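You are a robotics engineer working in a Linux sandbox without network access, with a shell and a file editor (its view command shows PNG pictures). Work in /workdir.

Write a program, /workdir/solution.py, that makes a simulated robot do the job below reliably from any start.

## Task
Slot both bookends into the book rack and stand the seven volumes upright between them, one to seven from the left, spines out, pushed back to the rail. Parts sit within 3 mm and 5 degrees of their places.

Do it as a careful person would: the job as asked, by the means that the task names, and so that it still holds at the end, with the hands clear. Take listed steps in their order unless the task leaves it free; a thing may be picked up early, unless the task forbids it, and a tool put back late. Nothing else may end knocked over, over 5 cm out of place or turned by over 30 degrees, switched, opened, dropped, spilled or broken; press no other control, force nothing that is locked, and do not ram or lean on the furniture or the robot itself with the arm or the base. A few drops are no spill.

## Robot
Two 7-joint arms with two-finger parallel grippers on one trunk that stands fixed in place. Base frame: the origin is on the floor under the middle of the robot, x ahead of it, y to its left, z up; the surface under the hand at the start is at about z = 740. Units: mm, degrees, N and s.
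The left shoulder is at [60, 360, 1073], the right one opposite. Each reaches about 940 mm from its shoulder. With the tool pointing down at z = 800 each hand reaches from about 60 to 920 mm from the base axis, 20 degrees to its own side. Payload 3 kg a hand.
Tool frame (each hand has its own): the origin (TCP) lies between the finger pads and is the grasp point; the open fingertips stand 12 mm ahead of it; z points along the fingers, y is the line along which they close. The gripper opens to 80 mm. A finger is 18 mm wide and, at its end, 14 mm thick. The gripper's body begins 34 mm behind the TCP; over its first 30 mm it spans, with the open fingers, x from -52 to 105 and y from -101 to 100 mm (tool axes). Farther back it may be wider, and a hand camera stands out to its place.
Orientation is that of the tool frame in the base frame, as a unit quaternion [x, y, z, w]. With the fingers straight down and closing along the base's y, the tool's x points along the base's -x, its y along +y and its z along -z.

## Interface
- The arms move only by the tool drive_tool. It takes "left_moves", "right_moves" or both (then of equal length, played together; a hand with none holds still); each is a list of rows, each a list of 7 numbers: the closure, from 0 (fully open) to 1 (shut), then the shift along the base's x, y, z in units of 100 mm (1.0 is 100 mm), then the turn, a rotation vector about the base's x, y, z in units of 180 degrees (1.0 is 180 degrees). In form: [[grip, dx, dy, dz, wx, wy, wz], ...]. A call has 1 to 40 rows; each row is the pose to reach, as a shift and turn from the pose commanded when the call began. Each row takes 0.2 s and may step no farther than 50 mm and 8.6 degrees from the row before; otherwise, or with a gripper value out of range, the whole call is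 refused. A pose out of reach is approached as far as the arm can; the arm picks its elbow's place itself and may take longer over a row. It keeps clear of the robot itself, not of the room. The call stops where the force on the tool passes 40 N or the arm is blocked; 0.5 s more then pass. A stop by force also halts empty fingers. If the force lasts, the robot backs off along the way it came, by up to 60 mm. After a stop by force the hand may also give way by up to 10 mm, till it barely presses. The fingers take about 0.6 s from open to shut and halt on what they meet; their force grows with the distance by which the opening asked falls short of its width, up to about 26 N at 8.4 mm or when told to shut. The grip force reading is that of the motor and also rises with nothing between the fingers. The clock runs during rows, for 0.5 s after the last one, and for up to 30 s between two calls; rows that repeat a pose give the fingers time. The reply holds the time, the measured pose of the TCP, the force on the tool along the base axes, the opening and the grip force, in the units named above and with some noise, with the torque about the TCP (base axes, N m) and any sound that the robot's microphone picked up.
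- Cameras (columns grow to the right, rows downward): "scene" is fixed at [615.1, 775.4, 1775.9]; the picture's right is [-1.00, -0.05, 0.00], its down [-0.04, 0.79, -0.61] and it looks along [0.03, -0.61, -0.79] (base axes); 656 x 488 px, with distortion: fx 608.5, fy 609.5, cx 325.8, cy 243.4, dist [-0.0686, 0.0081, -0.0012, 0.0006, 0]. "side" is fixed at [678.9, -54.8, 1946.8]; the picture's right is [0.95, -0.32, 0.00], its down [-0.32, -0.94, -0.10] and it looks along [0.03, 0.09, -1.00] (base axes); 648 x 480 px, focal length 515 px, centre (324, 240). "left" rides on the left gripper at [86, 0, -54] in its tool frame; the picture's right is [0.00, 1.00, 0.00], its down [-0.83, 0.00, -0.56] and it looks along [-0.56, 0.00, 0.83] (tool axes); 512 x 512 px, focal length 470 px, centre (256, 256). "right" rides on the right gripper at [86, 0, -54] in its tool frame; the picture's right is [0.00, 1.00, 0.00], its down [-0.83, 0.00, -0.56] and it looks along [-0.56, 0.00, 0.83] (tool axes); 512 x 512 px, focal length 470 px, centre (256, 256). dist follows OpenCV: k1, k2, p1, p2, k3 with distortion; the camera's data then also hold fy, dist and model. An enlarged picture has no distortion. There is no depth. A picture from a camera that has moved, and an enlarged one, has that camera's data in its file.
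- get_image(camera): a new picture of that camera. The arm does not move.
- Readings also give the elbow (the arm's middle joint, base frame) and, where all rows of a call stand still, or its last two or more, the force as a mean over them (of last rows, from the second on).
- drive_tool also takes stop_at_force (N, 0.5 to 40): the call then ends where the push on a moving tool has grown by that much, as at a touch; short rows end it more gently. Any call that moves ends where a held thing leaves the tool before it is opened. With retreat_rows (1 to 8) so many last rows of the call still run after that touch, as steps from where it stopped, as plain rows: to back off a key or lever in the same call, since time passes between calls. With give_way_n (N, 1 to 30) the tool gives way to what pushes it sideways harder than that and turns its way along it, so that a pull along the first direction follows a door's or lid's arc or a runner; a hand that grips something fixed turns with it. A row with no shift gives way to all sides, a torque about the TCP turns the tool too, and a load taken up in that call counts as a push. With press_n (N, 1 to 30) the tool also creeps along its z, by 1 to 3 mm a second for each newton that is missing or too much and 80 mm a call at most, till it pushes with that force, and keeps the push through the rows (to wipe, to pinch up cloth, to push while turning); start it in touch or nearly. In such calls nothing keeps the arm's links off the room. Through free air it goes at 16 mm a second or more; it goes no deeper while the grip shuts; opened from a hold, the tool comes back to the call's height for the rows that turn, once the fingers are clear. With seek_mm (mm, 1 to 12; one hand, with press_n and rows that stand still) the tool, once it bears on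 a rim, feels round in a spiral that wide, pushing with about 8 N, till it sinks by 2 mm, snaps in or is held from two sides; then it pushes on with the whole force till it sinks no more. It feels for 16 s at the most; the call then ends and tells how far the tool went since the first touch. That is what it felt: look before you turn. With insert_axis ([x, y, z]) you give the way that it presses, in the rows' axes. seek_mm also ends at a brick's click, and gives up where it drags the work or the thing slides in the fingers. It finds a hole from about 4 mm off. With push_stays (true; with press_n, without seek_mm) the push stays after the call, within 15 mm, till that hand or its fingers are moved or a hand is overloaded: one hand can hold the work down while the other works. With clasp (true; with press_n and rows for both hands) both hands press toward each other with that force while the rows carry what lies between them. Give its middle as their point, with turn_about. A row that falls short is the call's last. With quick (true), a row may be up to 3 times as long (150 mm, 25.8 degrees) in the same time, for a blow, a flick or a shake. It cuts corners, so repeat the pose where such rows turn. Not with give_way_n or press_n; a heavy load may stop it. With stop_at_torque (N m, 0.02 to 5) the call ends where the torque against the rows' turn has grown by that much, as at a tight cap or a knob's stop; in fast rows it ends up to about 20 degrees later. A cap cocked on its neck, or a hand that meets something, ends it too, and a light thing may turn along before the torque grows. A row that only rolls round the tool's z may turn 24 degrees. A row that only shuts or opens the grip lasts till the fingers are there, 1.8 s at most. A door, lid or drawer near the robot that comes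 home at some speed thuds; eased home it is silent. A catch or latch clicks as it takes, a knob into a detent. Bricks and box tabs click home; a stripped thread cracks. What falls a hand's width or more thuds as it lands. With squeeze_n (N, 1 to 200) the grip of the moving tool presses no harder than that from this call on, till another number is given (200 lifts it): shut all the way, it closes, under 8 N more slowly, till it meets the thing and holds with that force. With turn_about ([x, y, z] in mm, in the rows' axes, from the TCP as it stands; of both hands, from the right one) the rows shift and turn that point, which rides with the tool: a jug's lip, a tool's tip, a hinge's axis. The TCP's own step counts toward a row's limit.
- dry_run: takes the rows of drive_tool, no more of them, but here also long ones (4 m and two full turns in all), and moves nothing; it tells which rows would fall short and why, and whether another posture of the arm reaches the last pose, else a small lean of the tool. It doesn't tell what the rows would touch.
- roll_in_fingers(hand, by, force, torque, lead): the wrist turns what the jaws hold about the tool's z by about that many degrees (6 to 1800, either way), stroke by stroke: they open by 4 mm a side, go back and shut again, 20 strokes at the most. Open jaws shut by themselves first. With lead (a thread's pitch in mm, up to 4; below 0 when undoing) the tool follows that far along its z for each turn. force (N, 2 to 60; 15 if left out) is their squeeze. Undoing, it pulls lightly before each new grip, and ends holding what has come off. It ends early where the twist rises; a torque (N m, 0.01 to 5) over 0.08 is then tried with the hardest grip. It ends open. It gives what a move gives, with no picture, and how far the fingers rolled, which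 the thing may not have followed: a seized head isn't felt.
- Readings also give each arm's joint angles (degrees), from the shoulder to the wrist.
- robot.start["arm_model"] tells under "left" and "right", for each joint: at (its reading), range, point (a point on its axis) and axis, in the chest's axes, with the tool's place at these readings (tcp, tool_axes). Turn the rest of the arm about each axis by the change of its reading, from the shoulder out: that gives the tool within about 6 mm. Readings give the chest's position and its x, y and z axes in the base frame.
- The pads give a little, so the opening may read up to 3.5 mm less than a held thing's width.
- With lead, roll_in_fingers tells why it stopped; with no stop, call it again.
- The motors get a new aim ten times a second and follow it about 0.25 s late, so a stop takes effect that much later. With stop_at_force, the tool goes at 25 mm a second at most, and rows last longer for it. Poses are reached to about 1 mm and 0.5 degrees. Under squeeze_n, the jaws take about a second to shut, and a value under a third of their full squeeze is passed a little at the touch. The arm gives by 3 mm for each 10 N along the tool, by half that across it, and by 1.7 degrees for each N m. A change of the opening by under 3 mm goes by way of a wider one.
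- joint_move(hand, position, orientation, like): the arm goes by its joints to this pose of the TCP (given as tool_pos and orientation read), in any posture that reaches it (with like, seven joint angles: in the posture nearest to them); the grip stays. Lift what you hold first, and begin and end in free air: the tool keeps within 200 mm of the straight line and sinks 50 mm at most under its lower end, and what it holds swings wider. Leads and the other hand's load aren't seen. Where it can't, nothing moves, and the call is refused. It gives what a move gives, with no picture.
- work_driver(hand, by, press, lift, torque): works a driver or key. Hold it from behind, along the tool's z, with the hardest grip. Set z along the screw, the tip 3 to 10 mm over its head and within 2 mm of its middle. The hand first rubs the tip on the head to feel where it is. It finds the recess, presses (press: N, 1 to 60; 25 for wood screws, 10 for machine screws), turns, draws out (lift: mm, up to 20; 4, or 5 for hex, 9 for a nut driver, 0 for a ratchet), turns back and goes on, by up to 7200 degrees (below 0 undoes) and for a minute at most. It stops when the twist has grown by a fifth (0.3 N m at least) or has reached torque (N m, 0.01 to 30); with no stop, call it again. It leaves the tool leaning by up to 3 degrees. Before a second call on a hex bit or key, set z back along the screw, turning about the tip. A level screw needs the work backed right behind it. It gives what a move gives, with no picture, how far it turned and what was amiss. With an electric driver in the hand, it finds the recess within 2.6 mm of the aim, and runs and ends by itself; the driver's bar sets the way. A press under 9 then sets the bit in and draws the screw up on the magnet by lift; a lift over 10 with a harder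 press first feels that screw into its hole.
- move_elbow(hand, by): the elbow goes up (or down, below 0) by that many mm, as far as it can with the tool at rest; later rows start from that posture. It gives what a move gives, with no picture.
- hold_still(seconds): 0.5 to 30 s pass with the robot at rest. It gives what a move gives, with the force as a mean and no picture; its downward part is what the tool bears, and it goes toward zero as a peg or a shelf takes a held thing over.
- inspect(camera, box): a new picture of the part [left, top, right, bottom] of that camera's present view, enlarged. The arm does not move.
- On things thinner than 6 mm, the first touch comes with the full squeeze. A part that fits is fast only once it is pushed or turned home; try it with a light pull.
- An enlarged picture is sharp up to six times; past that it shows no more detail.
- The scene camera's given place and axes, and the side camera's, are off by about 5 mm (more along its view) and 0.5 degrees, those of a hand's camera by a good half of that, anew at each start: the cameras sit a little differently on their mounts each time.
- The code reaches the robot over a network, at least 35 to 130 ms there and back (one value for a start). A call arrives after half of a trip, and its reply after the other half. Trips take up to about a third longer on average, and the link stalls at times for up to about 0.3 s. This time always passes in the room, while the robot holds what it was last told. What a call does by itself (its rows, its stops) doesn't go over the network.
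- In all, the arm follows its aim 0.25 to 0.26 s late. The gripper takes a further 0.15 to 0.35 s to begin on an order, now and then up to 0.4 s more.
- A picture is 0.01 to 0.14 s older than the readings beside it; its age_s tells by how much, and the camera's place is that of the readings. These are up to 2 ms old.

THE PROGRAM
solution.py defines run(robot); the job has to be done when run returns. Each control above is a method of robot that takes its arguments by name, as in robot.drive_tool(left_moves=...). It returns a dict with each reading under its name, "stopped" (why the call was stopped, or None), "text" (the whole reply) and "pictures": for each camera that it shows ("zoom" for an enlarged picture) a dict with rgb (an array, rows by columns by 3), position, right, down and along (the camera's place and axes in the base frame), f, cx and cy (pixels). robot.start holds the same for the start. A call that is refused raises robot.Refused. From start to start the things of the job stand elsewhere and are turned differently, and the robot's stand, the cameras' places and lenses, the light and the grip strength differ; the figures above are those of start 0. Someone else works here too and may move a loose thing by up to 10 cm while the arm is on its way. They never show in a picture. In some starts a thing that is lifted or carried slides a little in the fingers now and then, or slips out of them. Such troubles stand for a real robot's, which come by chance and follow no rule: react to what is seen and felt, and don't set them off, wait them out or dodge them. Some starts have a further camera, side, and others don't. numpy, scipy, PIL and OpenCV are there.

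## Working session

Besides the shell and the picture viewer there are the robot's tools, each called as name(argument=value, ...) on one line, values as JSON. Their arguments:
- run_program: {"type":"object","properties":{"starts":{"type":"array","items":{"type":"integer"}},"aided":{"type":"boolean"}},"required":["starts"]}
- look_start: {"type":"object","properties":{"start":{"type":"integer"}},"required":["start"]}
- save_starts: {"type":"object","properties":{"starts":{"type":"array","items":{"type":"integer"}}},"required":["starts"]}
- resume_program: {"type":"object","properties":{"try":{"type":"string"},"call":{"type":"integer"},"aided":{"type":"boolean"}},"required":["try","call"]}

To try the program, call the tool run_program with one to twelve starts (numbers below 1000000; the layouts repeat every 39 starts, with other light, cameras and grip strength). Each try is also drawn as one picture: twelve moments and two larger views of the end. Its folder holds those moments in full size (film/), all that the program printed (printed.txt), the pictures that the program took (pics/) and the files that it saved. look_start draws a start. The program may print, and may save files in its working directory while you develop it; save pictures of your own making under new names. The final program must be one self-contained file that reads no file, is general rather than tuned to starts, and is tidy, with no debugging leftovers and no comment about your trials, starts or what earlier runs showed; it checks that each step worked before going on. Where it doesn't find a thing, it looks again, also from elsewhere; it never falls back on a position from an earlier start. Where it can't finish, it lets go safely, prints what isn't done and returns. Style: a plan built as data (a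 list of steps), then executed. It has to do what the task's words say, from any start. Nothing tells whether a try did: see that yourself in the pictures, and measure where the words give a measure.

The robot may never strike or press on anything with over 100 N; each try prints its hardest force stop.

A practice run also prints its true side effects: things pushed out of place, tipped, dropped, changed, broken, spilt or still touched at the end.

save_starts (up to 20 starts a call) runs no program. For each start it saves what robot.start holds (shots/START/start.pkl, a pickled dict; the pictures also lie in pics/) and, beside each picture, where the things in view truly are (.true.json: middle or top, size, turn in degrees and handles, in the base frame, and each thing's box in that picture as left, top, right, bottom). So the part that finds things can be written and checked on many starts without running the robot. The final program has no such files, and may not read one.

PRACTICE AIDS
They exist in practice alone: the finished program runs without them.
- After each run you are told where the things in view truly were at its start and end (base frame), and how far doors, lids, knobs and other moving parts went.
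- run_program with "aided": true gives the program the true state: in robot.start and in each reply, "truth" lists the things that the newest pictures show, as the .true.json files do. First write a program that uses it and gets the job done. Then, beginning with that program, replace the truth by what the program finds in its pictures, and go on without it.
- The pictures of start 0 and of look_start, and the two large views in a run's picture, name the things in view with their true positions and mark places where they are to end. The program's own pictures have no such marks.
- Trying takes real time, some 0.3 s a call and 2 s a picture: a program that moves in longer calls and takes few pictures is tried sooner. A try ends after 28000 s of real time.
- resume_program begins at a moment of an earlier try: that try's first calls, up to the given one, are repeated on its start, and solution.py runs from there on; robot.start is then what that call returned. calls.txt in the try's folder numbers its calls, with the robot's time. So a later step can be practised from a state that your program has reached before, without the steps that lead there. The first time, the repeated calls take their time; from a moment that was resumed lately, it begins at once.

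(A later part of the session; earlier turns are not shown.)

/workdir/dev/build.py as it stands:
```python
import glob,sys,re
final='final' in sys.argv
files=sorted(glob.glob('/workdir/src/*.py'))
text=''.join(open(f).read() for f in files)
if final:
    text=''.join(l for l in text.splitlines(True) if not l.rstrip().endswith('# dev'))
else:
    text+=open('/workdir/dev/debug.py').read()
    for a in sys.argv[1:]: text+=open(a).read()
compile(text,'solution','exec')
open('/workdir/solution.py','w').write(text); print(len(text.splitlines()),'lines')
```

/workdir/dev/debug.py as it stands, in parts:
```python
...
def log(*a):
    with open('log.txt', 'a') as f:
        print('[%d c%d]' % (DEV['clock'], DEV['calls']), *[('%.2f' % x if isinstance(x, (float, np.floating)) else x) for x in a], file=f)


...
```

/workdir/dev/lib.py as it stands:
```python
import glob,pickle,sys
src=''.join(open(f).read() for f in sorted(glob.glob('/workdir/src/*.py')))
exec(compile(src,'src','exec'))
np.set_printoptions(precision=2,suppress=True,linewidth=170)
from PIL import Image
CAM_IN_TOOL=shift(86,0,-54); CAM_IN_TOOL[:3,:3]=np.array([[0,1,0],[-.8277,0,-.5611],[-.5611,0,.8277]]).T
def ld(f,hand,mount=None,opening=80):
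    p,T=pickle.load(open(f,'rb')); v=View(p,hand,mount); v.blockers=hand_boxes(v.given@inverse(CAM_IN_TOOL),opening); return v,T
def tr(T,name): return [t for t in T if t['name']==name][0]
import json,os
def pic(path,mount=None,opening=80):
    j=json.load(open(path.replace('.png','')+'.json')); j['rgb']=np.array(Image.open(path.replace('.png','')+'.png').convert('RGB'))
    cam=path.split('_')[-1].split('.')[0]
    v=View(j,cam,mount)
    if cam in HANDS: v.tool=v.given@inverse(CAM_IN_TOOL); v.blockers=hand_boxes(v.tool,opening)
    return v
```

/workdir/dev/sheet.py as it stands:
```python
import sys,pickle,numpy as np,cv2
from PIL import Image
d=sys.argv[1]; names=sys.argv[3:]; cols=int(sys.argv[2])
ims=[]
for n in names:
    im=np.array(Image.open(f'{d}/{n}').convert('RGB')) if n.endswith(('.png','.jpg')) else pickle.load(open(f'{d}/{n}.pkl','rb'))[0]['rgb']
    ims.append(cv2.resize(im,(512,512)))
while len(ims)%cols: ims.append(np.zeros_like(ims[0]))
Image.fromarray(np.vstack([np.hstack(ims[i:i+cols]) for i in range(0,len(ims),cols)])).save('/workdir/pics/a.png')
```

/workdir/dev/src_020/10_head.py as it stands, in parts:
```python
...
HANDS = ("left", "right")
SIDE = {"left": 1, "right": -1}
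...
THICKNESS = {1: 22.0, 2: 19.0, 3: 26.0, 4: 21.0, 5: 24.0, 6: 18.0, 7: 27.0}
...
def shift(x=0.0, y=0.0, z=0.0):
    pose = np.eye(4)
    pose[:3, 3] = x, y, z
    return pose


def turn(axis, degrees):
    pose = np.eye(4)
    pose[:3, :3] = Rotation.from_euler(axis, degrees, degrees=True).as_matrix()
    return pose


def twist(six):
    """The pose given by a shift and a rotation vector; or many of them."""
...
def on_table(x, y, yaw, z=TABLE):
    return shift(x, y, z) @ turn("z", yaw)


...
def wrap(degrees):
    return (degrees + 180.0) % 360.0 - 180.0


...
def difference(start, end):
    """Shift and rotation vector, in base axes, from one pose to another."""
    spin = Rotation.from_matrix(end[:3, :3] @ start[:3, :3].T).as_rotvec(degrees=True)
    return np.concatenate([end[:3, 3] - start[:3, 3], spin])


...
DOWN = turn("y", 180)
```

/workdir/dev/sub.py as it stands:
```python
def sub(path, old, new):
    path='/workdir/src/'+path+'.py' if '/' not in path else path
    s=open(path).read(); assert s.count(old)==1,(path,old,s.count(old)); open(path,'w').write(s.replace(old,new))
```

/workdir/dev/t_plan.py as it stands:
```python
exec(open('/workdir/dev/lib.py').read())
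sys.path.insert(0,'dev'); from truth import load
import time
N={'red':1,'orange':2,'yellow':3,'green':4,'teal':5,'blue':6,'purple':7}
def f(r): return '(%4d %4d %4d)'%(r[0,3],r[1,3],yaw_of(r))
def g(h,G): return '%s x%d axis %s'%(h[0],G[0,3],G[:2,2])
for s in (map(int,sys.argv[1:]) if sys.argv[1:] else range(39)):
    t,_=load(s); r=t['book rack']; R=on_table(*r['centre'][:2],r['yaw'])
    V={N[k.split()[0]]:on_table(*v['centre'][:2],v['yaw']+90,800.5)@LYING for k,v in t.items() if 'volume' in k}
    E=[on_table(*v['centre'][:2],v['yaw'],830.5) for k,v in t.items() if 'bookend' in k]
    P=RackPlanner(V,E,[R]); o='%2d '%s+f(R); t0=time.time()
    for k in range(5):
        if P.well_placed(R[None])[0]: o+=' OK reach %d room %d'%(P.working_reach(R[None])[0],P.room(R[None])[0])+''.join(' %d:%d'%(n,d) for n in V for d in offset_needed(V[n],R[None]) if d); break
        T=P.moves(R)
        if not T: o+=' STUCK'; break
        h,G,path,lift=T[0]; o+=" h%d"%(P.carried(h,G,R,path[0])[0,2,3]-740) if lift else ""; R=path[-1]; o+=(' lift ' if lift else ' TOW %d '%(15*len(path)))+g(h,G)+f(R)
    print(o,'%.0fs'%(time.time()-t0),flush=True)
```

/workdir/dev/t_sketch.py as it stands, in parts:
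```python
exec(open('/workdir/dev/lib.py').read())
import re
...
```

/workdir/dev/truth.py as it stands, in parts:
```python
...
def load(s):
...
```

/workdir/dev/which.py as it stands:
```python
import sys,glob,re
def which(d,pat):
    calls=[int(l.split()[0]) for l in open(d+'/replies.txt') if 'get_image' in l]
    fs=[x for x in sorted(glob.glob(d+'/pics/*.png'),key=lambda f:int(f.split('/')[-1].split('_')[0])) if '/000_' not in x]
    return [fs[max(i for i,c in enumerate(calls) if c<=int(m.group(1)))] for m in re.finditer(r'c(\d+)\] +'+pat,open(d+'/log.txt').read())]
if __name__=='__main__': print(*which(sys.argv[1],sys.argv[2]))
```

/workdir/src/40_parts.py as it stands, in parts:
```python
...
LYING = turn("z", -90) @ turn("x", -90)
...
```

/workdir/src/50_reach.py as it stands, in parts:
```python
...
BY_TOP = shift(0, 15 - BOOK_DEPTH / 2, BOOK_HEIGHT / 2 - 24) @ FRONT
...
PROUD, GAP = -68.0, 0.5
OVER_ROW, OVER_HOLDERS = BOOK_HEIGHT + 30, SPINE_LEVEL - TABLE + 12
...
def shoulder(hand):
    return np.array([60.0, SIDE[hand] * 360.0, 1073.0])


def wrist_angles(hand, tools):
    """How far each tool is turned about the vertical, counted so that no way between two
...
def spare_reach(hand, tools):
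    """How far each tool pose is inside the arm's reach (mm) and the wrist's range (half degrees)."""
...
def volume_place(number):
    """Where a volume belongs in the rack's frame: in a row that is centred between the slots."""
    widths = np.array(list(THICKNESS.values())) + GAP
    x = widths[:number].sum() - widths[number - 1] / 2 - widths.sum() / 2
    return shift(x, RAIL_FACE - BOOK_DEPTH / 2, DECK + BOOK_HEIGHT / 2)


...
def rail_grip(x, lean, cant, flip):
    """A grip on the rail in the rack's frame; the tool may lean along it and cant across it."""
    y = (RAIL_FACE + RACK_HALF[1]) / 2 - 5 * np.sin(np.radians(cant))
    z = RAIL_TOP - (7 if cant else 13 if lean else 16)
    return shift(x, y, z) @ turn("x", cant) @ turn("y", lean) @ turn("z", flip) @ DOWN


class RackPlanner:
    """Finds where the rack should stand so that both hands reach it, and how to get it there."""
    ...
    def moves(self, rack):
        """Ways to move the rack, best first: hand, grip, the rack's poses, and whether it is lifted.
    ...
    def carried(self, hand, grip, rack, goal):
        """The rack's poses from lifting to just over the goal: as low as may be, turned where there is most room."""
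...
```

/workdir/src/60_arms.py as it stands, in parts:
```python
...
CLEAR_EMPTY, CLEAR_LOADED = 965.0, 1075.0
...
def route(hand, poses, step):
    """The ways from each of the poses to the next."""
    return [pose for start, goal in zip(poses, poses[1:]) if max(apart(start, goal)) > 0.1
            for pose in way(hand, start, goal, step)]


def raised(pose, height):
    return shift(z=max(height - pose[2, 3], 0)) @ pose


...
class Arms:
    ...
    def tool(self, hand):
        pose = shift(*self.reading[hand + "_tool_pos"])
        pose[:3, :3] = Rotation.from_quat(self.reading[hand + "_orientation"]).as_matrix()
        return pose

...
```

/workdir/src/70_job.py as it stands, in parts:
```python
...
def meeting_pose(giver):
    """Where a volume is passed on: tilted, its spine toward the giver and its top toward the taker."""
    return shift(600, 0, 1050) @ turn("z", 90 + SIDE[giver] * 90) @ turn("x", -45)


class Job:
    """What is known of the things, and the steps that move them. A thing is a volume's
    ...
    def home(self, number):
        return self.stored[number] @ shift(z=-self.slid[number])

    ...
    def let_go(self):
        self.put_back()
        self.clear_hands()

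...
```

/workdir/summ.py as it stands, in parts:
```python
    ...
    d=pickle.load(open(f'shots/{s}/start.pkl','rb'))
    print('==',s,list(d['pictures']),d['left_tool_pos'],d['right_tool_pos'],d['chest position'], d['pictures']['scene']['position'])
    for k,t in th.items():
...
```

```bash
cd /workdir; a=$(python dev/which.py runs/021_start125 "volume 1 "); b=$(python dev/which.py runs/021_start125 "again "); python dev/sheet.py . 3 $a $b; python dev/t_plan.py 19
```

```text
19 ( 856  -11   53) h15 lift r x0 axis [0.39 0.  ]( 640  -15  -89) OK reach 104 room 43 16s
```

View /workdir/pics/a.png

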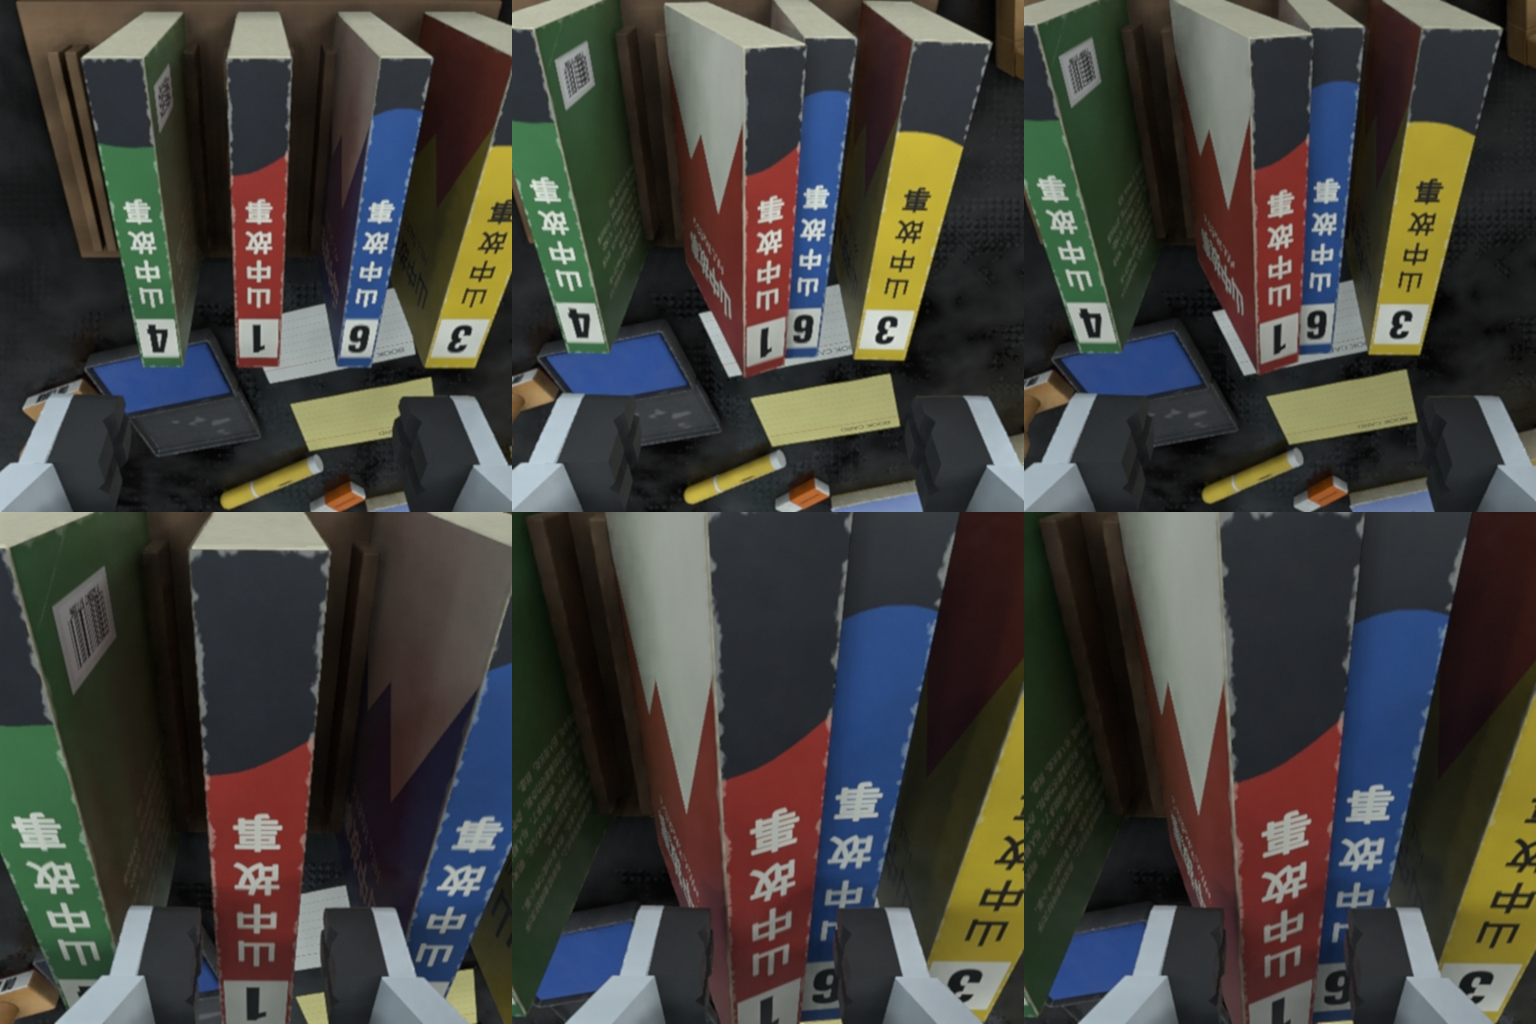

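```bash
cd /workdir; cat > dev/t_push.py <<'E'
import glob,re,numpy as np
rows=[]; fin=[]
for d in sorted(glob.glob('runs/019_*')+glob.glob('runs/02[01]_*')):
    t=open(d+'/log.txt').read()
    for m in re.finditer(r'push (\S+) \[(.*?)\]\n[^\n]*rack \[(.*?)\] (\S+)[^\n]*\n[^\n]*stands (\d) (\S+) \[(.*?)\]',t):
        F=np.array(m.group(2).split(','),float); e=np.array(m.group(7).split(),float); r=np.array(m.group(3).split(),float)
        rows.append((float(m.group(1)),np.hypot(*F[:2]),e[1],int(m.group(5)),r[1],float(m.group(4))))
    if 'check the row' in t:
        v=[np.array(x.split(),float) for x in re.findall(r'stands \d \S+ \[(.*?)\]',t.split('check the row')[1])][-7:]
        rim=re.findall(r'rack \[.*?\] (\S+)',t)[-1]
        print(d[5:],rim,'y',np.array(v)[:,1],'x',np.array(v)[:,0])
A=np.array(rows); print(len(A))
for a,b in ((-9,-1),(-1,-.5),(-.5,0),(0,.5),(.5,1),(1,1.5),(1.5,30)):
    k=(A[:,0]>=a)&(A[:,0]<b)
    if k.any(): print('left',a,b,k.sum(),'F %.1f'%A[k,1].mean(),'y mean %.2f sd %.2f min %.1f'%(A[k,2].mean(),A[k,2].std(),A[k,2].min()))
E
python dev/t_push.py
```

```text
019_start101 1.00 y [ 0.1 -0.1 -0.6 -0.7 -0.4 -0.6 -0.7] x [-0.6  0.3  0.5  0.8  0.2 -0.2  0.3]
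019_start105 1.00 y [-0.2 -2.9 -1.  -0.7 -0.8 -0.8 -0.9] x [-0.8 -0.3 -0.7 -0.6 -0.5 -0.3 -0.9]
019_start111 1.00 y [-0.9 -0.7 -1.1 -0.9 -0.9 -0.7 -0.6] x [-0.5  0.  -0.4 -0.5 -0.3 -0.4 -0.6]
019_start83 1.00 y [-0.3 -0.6 -2.5 -1.3 -0.8 -0.8 -0.9] x [-0.9 -0.1  0.5 -0.  -0.1 -0.3 -0.3]
019_start90 1.00 y [-0.  -0.2 -0.2 -0.8 -0.8 -0.5 -1.1] x [-1.  -1.4 -2.2 -0.9 -1.4 -1.4 -1.7]
019_start94 1.00 y [ 0.4  0.3 -0.2  0.1  0.   0.1 -0.1] x [-1.  -1.2 -1.4 -0.1 -0.5 -1.  -1.1]
020_start108 1.00 y [ 0.1 -0.1 -0.4 -0.4 -0.2 -0.2 -0.4] x [-0.9 -0.5 -0.4 -0.2 -0.5 -0.8 -1.2]
020_start82 1.00 y [-0.6 -0.  -0.3 -0.4 -0.2 -0.4 -0.4] x [-0.8 -1.2 -1.  -1.2 -1.4 -1.1  1.1]
020_start84 1.00 y [-0.8 -0.8 -0.9 -0.8 -1.1 -0.6 -0.4] x [-1.2 -0.6 -0.5 -0.9 -1.4 -1.5 -0.9]
020_start85 1.00 y [ 0.1  0.1 -0.9 -0.4  0.1 -0.4 -0.3] x [-1.5 -1.  -1.5 -1.3 -1.  -0.8 -0.6]
020_start87 1.00 y [-0.4 -0.2 -0.8 -0.5 -0.1 -0.2 -0.3] x [-0.8 -1.4 -1.4 -0.  -0.5 -0.9 -1.3]
020_start89 1.00 y [ 0.2  0.2 -0.2  0.  -0.2 -0.1 -0.4] x [-1.  -1.  -0.4  0.  -0.5  0.3  0.2]
020_start93 1.00 y [ 0.1 -0.1 -0.2 -0.1 -0.3 -0.1 -0.2] x [-0.5 -0.5 -0.5 -0.3 -0.2 -0.6 -1.1]
020_start95 1.00 y [-0.3 -0.3 -0.5 -0.6 -0.6 -0.6 -0.9] x [ 0.1 -0.3  0.1 -0.  -0.5 -0.1  0. ]
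020_start98 1.00 y [ 0.6  0.4  0.5  0.1 -0.1  0.  -0.3] x [-0.8 -1.  -0.6 -0.6  0.4 -0.2 -0.6]
021_start117 0.92 y [ 1.4  1.2  0.8  0.9  0.7 -0.1 -0.4] x [-1.2 -1.  -0.1 -0.5 -1.1 -0.5 -0.1]
021_start127 1.00 y [-0.3 -0.4 -0.1  0.2  0.2  0.5  0.7] x [-0.2  1.1  0.6  0.4  0.6  0.3  0.1]
021_start130 1.00 y [ 0.3  0.4  0.1  0.1 -0.1  0.  -0.1] x [-1.  -1.4 -0.4 -0.4 -0.6 -1.1 -1.6]
021_start131 1.00 y [-0.7 -0.6 -1.2 -0.9 -1.1 -1.2 -0.8] x [-0.5 -0.5 -0.7 -1.1 -0.1 -0.7 -0.5]
021_start135 1.00 y [ 0.1  0.1 -0.4  0.   0.2 -0.2  0.1] x [ 0.1 -0.7 -0.5 -0.5 -1.1 -1.4 -0.6]
021_start138 1.00 y [0.6 0.6 0.  0.2 0.4 0.1 0.1] x [-1.5 -2.  -1.9 -0.8 -0.1 -0.7 -0.6]
021_start139 1.00 y [0.5 0.4 0.3 0.3 0.3 0.1 0.1] x [-0.5 -0.9 -0.  -0.   0.  -0.5 -1. ]
021_start142 1.00 y [-0.5  0.  -0.4 -0.6 -0.4 -0.6 -0.9] x [-1.2 -1.2 -0.   0.  -0.  -0.9 -0.3]
021_start145 1.00 y [ 0.2 -0.1 -0.1  0.   0.1  0.1 -0.1] x [-0.5 -0.5  0.4 -0.2 -0.1 -0.5 -0.5]
021_start151 0.94 y [ 0.   0.1  0.2  0.7  1.   1.1 -1.1] x [-0.4 -0.5  1.1  0.7  1.1  0.5  0.3]
196
left -1 -0.5 5 F 2.4 y mean -0.74 sd 1.40 min -2.6
left -0.5 0 10 F 2.5 y mean -0.87 sd 1.26 min -2.8
left 0 0.5 57 F 2.2 y mean -0.22 sd 0.53 min -2.2
left 0.5 1 77 F 2.1 y mean -0.24 sd 0.69 min -2.6
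left 1 1.5 41 F 2.8 y mean -0.33 sd 0.65 min -2.8
left 1.5 30 6 F 0.6 y mean -0.38 sd 0.30 min -0.7
```

```bash
cd /workdir; cat > dev/x1.py <<'E'


def run(robot):
    job = Job(robot)
    job.rack = on_table(855.8, -11.6, 53.3); job.rack_trail = [job.rack]
    B = {1: (670, -312, -77), 2: (687, 239, -87), 3: (647, -216, -77), 4: (681, -359, -77), 5: (685, 288, -87), 6: (658, -264, -77), 7: (690, 190, -87)}
    job.stored = {n: on_table(x, y, a + 90, 800.5) @ LYING for n, (x, y, a) in B.items()}
    job.stored.update(left=on_table(682, 339, -87, 830.5), right=on_table(692, -409, -77, 830.5))
    planner = RackPlanner({n: job.home(n) for n in THICKNESS}, [job.stored[h] for h in HANDS], job.rack_trail)
    job.let_go()
    for hand, grip, path, lifted in planner.moves(job.rack):
        path = planner.carried(hand, grip, job.rack, path[0])
        before = job.rack @ grip @ shift(z=-45)
        poses = route(hand, [job.arms.tool(hand), raised(before, CLEAR_EMPTY), before, *[r @ grip for r in (job.rack, *path)]], 40)
        poses = poses[::-(len(poses) // 40 + 1)][::-1]
        print(hand, grip[:3, 2], robot.dry_run(**job.arms.rows(hand, poses))["text"][:700])
        print([(k + 1, int(spare_reach(hand, p)), int(np.subtract(*wrist_angles(hand, p)))) for k, p in enumerate(poses)])
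E
python dev/build.py dev/x1.py; head -40 runs/021_start136/calls.txt | tail -8 | cut -c1-100
```

```text
1569 lines
33 74.3 s drive_tool
34 74.4 s get_image
35 77.9 s drive_tool
36 78.9 s drive_tool
37 92.6 s dry_run
38 92.7 s get_image
39 97.5 s drive_tool
40 99.2 s drive_tool
```

resume_program(try="021_start136", call=3, aided=true)

```text
start 136: the program ran to its end; ended at 20 s after 2 calls; force stops 0; side effects: none; picture: runs/022_start136/film.png
truly, at the start (base frame, mm): book rack middle [856.0, -11.0, 774.0], turned 53.0 degrees; slot-in bookend middle [682.0, 339.0, 830.0], turned -87.0 degrees; teal volume middle [685.0, 288.0, 800.0], turned -87.0 degrees; orange volume middle [687.0, 239.0, 800.0], turned -87.0 degrees; purple volume middle [690.0, 190.0, 800.0], turned -87.0 degrees; yellow volume middle [647.0, -216.0, 800.0], turned -77.0 degrees; blue volume middle [658.0, -264.0, 800.0], turned -77.0 degrees; red volume middle [670.0, -312.0, 800.0], turned -77.0 degrees; green volume middle [681.0, -359.0, 800.0], turned -77.0 degrees; slot-in bookend middle [692.0, -409.0, 830.0], turned -77.0 degrees; long book holder middle [670.0, -312.0, 755.0], turned -77.0 degrees; small book holder middle [686.0, 264.0, 755.0], turned -87.0 degrees; book card middle [850.0, -305.0, 740.0]; ink pad middle [880.0, -450.0, 748.0], turned -90.0 degrees; rubber stamp middle [850.0, -550.0, 779.0], turned -82.0 degrees; book card middle [960.0, -295.0, 740.0]
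truly, at the end (base frame, mm): book rack middle [856.0, -11.0, 774.0], turned 53.0 degrees; slot-in bookend middle [682.0, 339.0, 830.0], turned -87.0 degrees; teal volume middle [685.0, 288.0, 800.0], turned -87.0 degrees; orange volume middle [687.0, 239.0, 800.0], turned -87.0 degrees; purple volume middle [690.0, 190.0, 800.0], turned -87.0 degrees; yellow volume middle [647.0, -216.0, 800.0], turned -77.0 degrees; blue volume middle [658.0, -264.0, 800.0], turned -77.0 degrees; red volume middle [670.0, -312.0, 800.0], turned -77.0 degrees; green volume middle [681.0, -359.0, 800.0], turned -77.0 degrees; slot-in bookend middle [692.0, -409.0, 830.0], turned -77.0 degrees
right [ 0.4  0.  -0.9] right hand would fall short: row 10, 11, 12, 13, 14, 15, 19, 20, 21 (row 10: joint 7 at its end (1 is at the shoulder); short by 5.0 mm and 37.0 degrees; another posture of the arm reaches the last pose)
[(1, 292, -20), (2, 319, -7), (3, 302, 6), (4, 277, 21), (5, 253, 37), (6, 227, 53), (7, 194, 69), (8, 161, 86), (9, 127, 103), (10, 92, 120), (11, 57, 138), (12, 22, 155), (13, 10, 161), (14, 11, 161), (15, 13, 160), (16, 16, 158), (17, 20, 156), (18, 25, 154), (19, 54, 139), (20, 95, 119), (21, 133, 99), (22, 101, 80), (23, 70, 61), (24, 42, 42), (25, 21, 23), (26, 23, 17), (27, 33, 16)]
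```

```bash
cd /workdir; cat > dev/t_ik.py <<'E'
exec(open('/workdir/dev/lib.py').read())
S=pickle.load(open('shots/19/start.pkl','rb')); M=S['arm_model']
def fk(h,q):
    m=M[h]; T=np.eye(4)
    for j,a in zip(m['joints'],q):
        p=np.array(j['point']); T=T@shift(*p)@twist([0,0,0,*(np.array(j['axis'])*(a-j['at']))])@shift(*-p)
    E=shift(*m['tcp']); E[:3,:3]=np.array(m['tool_axes']).T
    return shift(*S['chest position'])@T@E
def ik(h,tool,q0):
    r=least_squares(lambda q:np.r_[difference(fk(h,q),tool),0.05*q[2]],q0); return r.x,np.abs(r.fun[:6]).max()
def model(hand,tools):
    axis=tools[...,:3,2]; wrist=tools[...,:3,3]-207*axis-shoulder(hand)
    L=np.linalg.norm(wrist,axis=-1,keepdims=True)
    return wrist
if __name__=='__main__':
    print({k:(v if k!='joints' else [(j['at'],j['range']) for j in v]) for k,v in M['right'].items()}, [k for k in S if 'chest' in k])
    h='right'; q=np.array(S['right_joint angles'],float)
    R=on_table(855.8,-11.6,53.3); G=rail_grip(0,-23,0,180)
    for lean in (23,-23):
      for flip in (0,180):
        G=rail_grip(0,lean,0,flip)
        if (R@G)[0,2]<0: continue
        q=np.array(S['right_joint angles'],float)
        for p in route(h,[fk(h,q),raised(R@G@shift(z=-45),965),R@G],80):
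            q,e=ik(h,p,q); print(flip,q.round(),'%.1f'%e,int(np.subtract(*wrist_angles(h,p))),int(spare_reach(h,p)))
E
python dev/t_ik.py
```

```text
{'at': [10.83, -2.86, 4.72, 128.98, 0.29, 53.87, 15.38], 'range': [[-164.0, 164.0], [-99.0, 99.0], [-164.0, 164.0], [6.0, 174.0], [-164.0, 164.0], [-33.0, 179.0], [-209.0, 119.0]], 'point': [[60.0, -360.0, 0.0], [60.0, -360.0, 0.0], [44.5, -363.0, 315.6], [123.9, -340.9, 319.7], [469.7, -245.4, 160.0], [469.7, -245.4, 160.0], [554.6, -222.0, 53.0]], 'axis': [[0.0, 0.0, 1.0], [-0.1879, 0.9822, 0.0], [-0.0491, -0.0094, 0.9988], [-0.268, 0.9634, -0.0041], [0.7788, 0.2141, -0.5895], [-0.2651, 0.9642, 0.0], [0.0001, 0.0, -1.0]], 'slides': [False, False, False, False, False, False, False], 'tcp': [554.6, -222.0, -47.0], 'tool_axes': [[-1.0, 0.0001, -0.0001], [0.0001, 1.0, 0.0], [0.0001, 0.0, -1.0]]} ['chest position', 'chest axes']Traceback (most recent call last):
  File "/workdir/dev/t_ik.py", line 24, in <module>
    for p in route(h,[fk(h,q),raised(R@G@shift(z=-45),965),R@G],80):
                      ~~^^^^^
  File "/workdir/dev/t_ik.py", line 5, in fk
    for j,a in zip(m['joints'],q):
                   ~^^^^^^^^^^
KeyError: 'joints'
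```

```bash
cd /workdir; python - <<'E'
import sys; sys.path.insert(0,'dev')
from sub import sub
sub('dev/t_ik.py','''    for j,a in zip(m['joints'],q):
        p=np.array(j['point']); T=T@shift(*p)@twist([0,0,0,*(np.array(j['axis'])*(a-j['at']))])@shift(*-p)''','''    for p,ax,at,a in zip(m['point'],m['axis'],m['at'],q):
        p=np.array(p); T=T@shift(*p)@twist([0,0,0,*(np.array(ax)*(a-at))])@shift(*-p)''')
sub('dev/t_ik.py','''    print({k:(v if k!='joints' else [(j['at'],j['range']) for j in v]) for k,v in M['right'].items()}, [k for k in S if 'chest' in k])''','''    print(M['left']['range'][-1])''')
E
python dev/t_ik.py
```

```text
[-209.0, 119.0]
0 [ 17.   1.  -0. 126.  -1.  51.  13.] 0.0 -57 219
0 [ 19.   5.   0. 122.  -1.  49.  10.] 0.0 -53 226
0 [ 20.   9.   0. 118.  -1.  46.   6.] 0.0 -50 215
0 [ 21.  13.   0. 114.  -0.  44.   2.] 0.0 -46 198
0 [ 22.  17.  -0. 110.   1.  43.  -3.] 0.0 -42 179
0 [ 23.  21.   0. 105.   2.  41.  -8.] 0.0 -38 159
0 [ 23.  26.  -0. 100.   4.  40. -13.] 0.0 -34 139
0 [ 24.  30.   0.  94.   7.  40. -19.] 0.0 -30 118
0 [ 25.  36.   0.  87.   9.  40. -25.] 0.0 -26 95
0 [ 25.  41.   0.  78.  12.  42. -31.] 0.0 -22 71
0 [ 25.  48.  -0.  68.  15.  44. -37.] 0.0 -18 46
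0 [ 26.  54.  -0.  67.  16.  40. -38.] 0.0 -18 43
0 [ 26.  60.   0.  63.  17.  37. -39.] 0.0 -18 35
0 [ 26.  69.  -0.  56.  18.  36. -40.] 0.0 -18 23
180 [ 16.  -1.   0. 127.   0.  55.  10.] 0.0 -54 224
180 [ 16.   1.   0. 125.   0.  56.   4.] 0.0 -48 236
180 [ 17.   2.  -0. 123.  -0.  57.  -2.] 0.0 -43 236
180 [ 17.   4.  -0. 121.  -0.  58.  -7.] 0.0 -37 226
180 [ 18.   6.   0. 119.  -1.  58. -13.] 0.0 -31 217
180 [ 19.   7.  -0. 117.  -1.  59. -18.] 0.0 -25 208
180 [ 19.   9.  -0. 115.  -2.  60. -24.] 0.0 -19 199
180 [ 20.  11.  -0. 113.  -3.  61. -29.] 0.0 -13 190
180 [ 20.  12.   0. 111.  -4.  62. -35.] 0.0 -7 182
180 [ 21.  14.   0. 109.  -5.  62. -40.] 0.0 -1 174
180 [ 21.  15.   0. 107.  -6.  62. -45.] 0.0 4 167
180 [ 22.  17.  -0. 105.  -7.  63. -50.] 0.0 10 160
180 [ 23.  18.  -0. 104.  -8.  63. -56.] 0.0 16 154
180 [ 23.  19.   0. 102.  -9.  63. -61.] 0.0 22 148
180 [ 24.  21.   0. 101. -10.  62. -66.] 0.0 28 143
180 [ 24.  22.  -0.  99. -11.  62. -71.] 0.0 34 138
180 [ 25.  23.   0.  98. -12.  61. -77.] 0.0 40 134
180 [ 25.  24.  -0.  97. -13.  60. -82.] 0.0 46 131
180 [ 25.  25.   0.  96. -14.  59. -87.] 0.0 52 127
180 [ 26.  26.   0.  95. -15.  57. -93.] 0.0 58 125
180 [ 26.  27.  -0.  95. -15.  56. -98.] 0.0 64 122
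180 [  26.   27.    0.   94.  -16.   54. -104.] 0.0 70 120
180 [  26.   28.   -0.   93.  -16.   52. -110.] 0.0 76 118
180 [  26.   29.    0.   93.  -16.   51. -116.] 0.0 82 116
180 [  26.   30.    0.   92.  -16.   49. -122.] 0.0 88 113
180 [  26.   31.   -0.   91.  -15.   47. -128.] 0.0 94 111
180 [  26.   32.   -0.   91.  -14.   45. -135.] 0.0 100 108
180 [  26.   33.   -0.   90.  -13.   43. -142.] 0.0 106 105
180 [  26.   34.    0.   89.  -11.   41. -150.] 0.0 112 102
180 [  26.   35.   -0.   88.   -8.   40. -158.] 0.0 118 96
180 [  26.   36.    0.   86.   -6.   39. -166.] 0.0 124 84
180 [  26.   38.   -0.   84.   -2.   38. -174.] 0.0 131 71
180 [  26.   39.    0.   82.    1.   38. -183.] 0.0 137 59
180 [  26.   41.   -0.   79.    5.   39. -192.] 0.0 143 47
180 [  26.   43.   -0.   76.    9.   40. -201.] 0.0 149 35
180 [  25.   45.   -0.   73.   12.   42. -209.] 0.0 155 23
180 [  25.   48.   -0.   68.   15.   44. -217.] 0.0 161 10
180 [  26.   54.   -0.   67.   16.   40. -218.] 0.0 161 11
180 [  26.   60.    0.   63.   17.   37. -219.] 0.0 161 11
180 [  26.   69.   -0.   56.   18.   36. -220.] 0.0 161 11
```

```bash
cd /workdir; cat > dev/t_ik2.py <<'E'
__name__='x'
exec(open('/workdir/dev/t_ik.py').read())
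def wa(hand, tools):
    axis = tools[..., :3, 2]
    x, y, z = np.moveaxis(tools[..., :3, 3] - 207 * axis - shoulder(hand), -1, 0)
    out = np.hypot(x, y)
    L=np.hypot(out,z)
    slope = np.arctan2(z, out) - np.radians(np.interp(L,(400,600,750,810),(64,48,32,15)))
    forearm = np.stack([x, y, out * np.tan(slope)], -1)
    u = forearm - (forearm * axis).sum(-1, keepdims=True) * axis
    u = u + u[..., 2:] / (1 - axis[..., 2:]) * axis
    middle = np.degrees(np.arctan2(u[..., 1], u[..., 0])) - SIDE[hand] * 45
    spin = tools @ DOWN
    angle = np.degrees(np.arctan2(spin[..., 1, 0] - spin[..., 0, 1], spin[..., 0, 0] + spin[..., 1, 1]))
    return middle + wrap(angle - middle), middle
rng=np.random.default_rng(0); out=[]
for k in range(300):
    h=HANDS[k%2]; lean=rng.uniform(0,45); d=rng.uniform(0,360)
    tool=shift(rng.uniform(450,900),rng.uniform(-300,300),rng.choice([800,900,1070]))@turn('z',d)@turn('x',lean)@turn('z',rng.uniform(-180,180))@DOWN
    if spare_reach(h,tool)<3 or tool[1,3]*SIDE[h]<-200: continue
    q=np.array(S[h+'_joint angles'],float)
    for p in route(h,[fk(h,q),tool],150): q,e=ik(h,p,q)
    if e>0.5: continue
    true=SIDE[h]*(q[6]+45)
    out.append((lean,wrap(np.subtract(*wrist_angles(h,tool))-true),wrap(np.subtract(*wa(h,tool))-true),q[4],q[5]))
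A=np.array(out); print(len(A)); print('old',np.percentile(np.abs(A[:,1]),[50,90,99,100]),'new',np.percentile(np.abs(A[:,2]),[50,90,99,100])); print(A[np.argsort(-np.abs(A[:,2]))[:4]])
h='left'; a=meeting_pose('right')@BY_TOP; R=on_table(638.9,-141.2,-174.7); pl=volume_place(1); pl[1,3]=PROUD-BY_TOP[1,3]; b=R@pl@shift(5,0,OVER_ROW)@BY_TOP
q=np.array(S[h+'_joint angles'],float)
for p in route(h,[fk(h,q),a],150): q,e=ik(h,p,q)
for p in [a]+route(h,[a,b],60): q,e=ik(h,p,q); print(p[:3,3].round(),q.round(),int(np.subtract(*wrist_angles(h,p))),int(np.subtract(*wa(h,p))))
E
python dev/t_ik2.py
```

```text
133
old [ 13.57  59.86 138.18 151.12] new [  0.56   5.    33.96 164.26]
[[  37.98   17.81  164.26   21.01  -13.51]
 [  22.77  -95.49   39.29  105.13    0.78]
 [  38.33  109.9   -22.65  117.72    5.42]
 [  29.31 -151.12   21.71 -204.82   -1.89]]
[ 600.   10. 1113.] [ 25.   7.  -0. 111.  53.  53.  85.] 167 125
[ 603.    7. 1111.] [ 24.  10.  -0. 107.  50.  58.  83.] 162 124
[ 606.    5. 1110.] [ 24.  12.   0. 103.  47.  63.  81.] 157 123
[ 609.    2. 1109.] [23. 15. -0. 99. 44. 68. 79.] 151 121
[ 612.   -0. 1108.] [23. 18. -0. 95. 42. 72. 77.] 146 119
[ 615.   -3. 1107.] [23. 20. -0. 90. 39. 77. 74.] 140 117
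[ 618.   -5. 1105.] [23. 23. -0. 85. 37. 81. 72.] 135 114
[ 621.   -7. 1104.] [24. 26. -0. 80. 34. 85. 69.] 129 112
[ 624.  -10. 1103.] [24. 29.  0. 75. 32. 89. 66.] 124 109
[ 627.  -12. 1102.] [25. 32.  0. 70. 29. 93. 63.] 119 105
[ 630.  -15. 1101.] [25. 35. -0. 64. 27. 96. 60.] 113 102
[ 633.  -17. 1099.] [ 26.  39.  -0.  58.  24. 100.  56.] 108 99
[ 636.  -19. 1098.] [ 26.  42.   0.  52.  22. 103.  53.] 102 96
[ 639.  -22. 1097.] [ 27.  46.  -0.  45.  20. 107.  49.] 97 92
[ 642.  -24. 1096.] [ 28.  52.   0.  35.  18. 112.  45.] 91 88
[ 645.  -27. 1094.] [ 28.  56.   1.  27.  15. 115.  41.] 86 83
[ 648.  -29. 1093.] [ 29.  56.   2.  27.  11. 114.  36.] 81 79
[ 651.  -31. 1092.] [ 29.  56.   2.  27.   9. 113.  31.] 75 74
[ 654.  -34. 1091.] [ 30.  56.   2.  27.   7. 112.  25.] 70 69
[ 657.  -36. 1090.] [ 31.  56.   2.  27.   5. 111.  20.] 64 64
[ 660.  -39. 1088.] [ 32.  56.   1.  27.   3. 110.  14.] 59 58
[ 663.  -41. 1087.] [ 33.  56.   1.  27.   2. 109.   9.] 53 53
[ 666.  -43. 1086.] [ 33.  56.   0.  27.   1. 108.   4.] 48 48
[ 669.  -46. 1085.] [ 34.  57.  -0.  27.  -0. 107.  -2.] 43 43
[ 672.  -48. 1084.] [ 34.  57.  -0.  27.  -1. 106.  -7.] 37 37
[ 675.  -51. 1082.] [ 34.  57.  -0.  27.  -2. 105. -13.] 32 32
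[ 678.  -53. 1081.] [ 35.  57.  -0.  27.  -2. 104. -18.] 26 27
[ 681.  -56. 1080.] [ 35.  60.   0.  22.  -3. 105. -23.] 21 22
[ 684.  -58. 1079.] [ 35.  64.  -0.  16.  -3. 106. -29.] 15 16
[ 687.  -60. 1078.] [ 35.  66.  -0.  12.  -2. 106. -34.] 10 11
[ 690.  -63. 1076.] [ 34.  67.  -0.  10.  -2. 105. -40.] 5 5
[ 693.  -65. 1075.] [ 34.  68.  -0.   9.  -1. 104. -45.] 0 0
[ 696.  -68. 1074.] [ 34.  69.   0.   8.  -0. 103. -51.] -5 -5
```

```bash
cd /workdir; python - <<'E'
import glob,re,numpy as np
first=[]
for d in sorted(glob.glob('runs/019_*')+glob.glob('runs/02[01]_*')):
    t=open(d+'/log.txt').read()
    for sec in t.split('== ')[1:]:
        if not sec.startswith('stand volume'): continue
        ys=[float(x.split()[1]) for x in re.findall(r'stands \d \S+ \[(.*?)\]',sec)]
        if not ys: continue
        first.append(ys[0])
        if ys[0]<-1.15: print(d[5:],sec[13],ys,re.findall(r'push (\S+) \[(.*?)\]',sec), re.findall(r'down \S+ \[(.*?)\]',sec))
print(np.histogram(first,np.arange(-3,1.6,.5)))
E
```

```text
019_start111 5 [-1.2, -0.9, -1.3, -1.1, -0.8] [('18.10', '-1.1, 0.3, 0.4'), ('0.42', '-0.9, -0.5, 0.3')] ['-0.7 -0.4 -1.8']
019_start111 7 [-1.3, -1.1, -1.6, -1.4, -1.4, -1.2, -1.2] [('26.91', '-0.4, -0.2, 0.5'), ('0.71', '-0.8, -0.6, 0.8')] ['-0.9 -0.1 -1.4']
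020_start89 4 [-2.4, -0.4] [('25.32', '-0.1, 0.7, -0.5'), ('0.71', '-3.3, 0.2, 0.4'), ('0.32', '-0.7, 0.0, -0.5')] [' 0.4 -0.  -1. ']
020_start93 3 [-2.8, -0.5] [('16.06', '0.0, -0.7, -0.8'), ('1.57', '-2.0, -0.6, -0.3'), ('-0.45', '-1.2, 0.5, 0.1'), ('0.57', '0.3, -0.1, 0.2')] ['-0.4 -0.1 -1.2']
020_start95 3 [-2.3, 0.1] [('0.50', '-1.1, -0.5, 0.5'), ('0.08', '-1.9, -0.2, -0.4')] [' 0.   0.1 -0.9']
020_start98 7 [-2.6, -2.8, -0.2] [('0.54', '-1.6, -0.1, -0.1'), ('1.24', '-1.3, 0.7, 0.2'), ('0.28', '-3.1, 0.6, 0.1')] ['-0.1  1.4 -0.4']
021_start131 6 [-1.2] [('1.14', '-0.4, 1.7, -0.1')] [' 0.2 -0.  -1.6']
021_start139 1 [-2.2, -2.5, -2.6] [('26.10', '-0.6, -1.0, 0.3'), ('0.35', '-1.6, 0.1, -0.2'), ('-0.34', '-1.4, 0.2, 0.9'), ('-0.67', '-2.0, 0.1, 1.2')] ['-0.9 -0.  -1. ']
021_start139 7 [-2.0, 0.2] [('-0.47', '-0.5, 0.1, -0.3'), ('-0.20', '-4.0, -0.2, 0.4')] ['-0.7  0.6 -0.8']
021_start145 2 [-1.8, -1.7] [('1.22', '-3.1, -0.3, 1.1'), ('0.25', '-1.4, 0.1, 0.5')] ['-0.4  0.1 -0.1']
021_start145 3 [-2.4, -0.3] [('0.88', '-1.1, 0.8, 0.3'), ('0.42', '-0.9, -0.7, -0.1')] [' 0.3 -0.1 -1. ']
021_start151 1 [-2.2, -0.0] [('-0.37', '-1.9, -0.8, -1.0'), ('0.17', '-4.0, -0.1, 0.3')] ['-0.5  0.2 -0.8']
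021_start151 4 [-2.3, -2.2, 0.4] [('27.15', '-0.6, 0.2, -0.2'), ('0.63', '-4.8, 0.1, 0.2'), ('-0.62', '-1.1, 0.0, -0.6'), ('1.31', '-2.7, -0.2, 0.3')] ['-0.   0.2 -0.3']
(array([ 2,  6,  2,  6, 22, 72, 60, 11,  1]), array([-3. , -2.5, -2. , -1.5, -1. , -0.5,  0. ,  0.5,  1. ,  1.5]))
```

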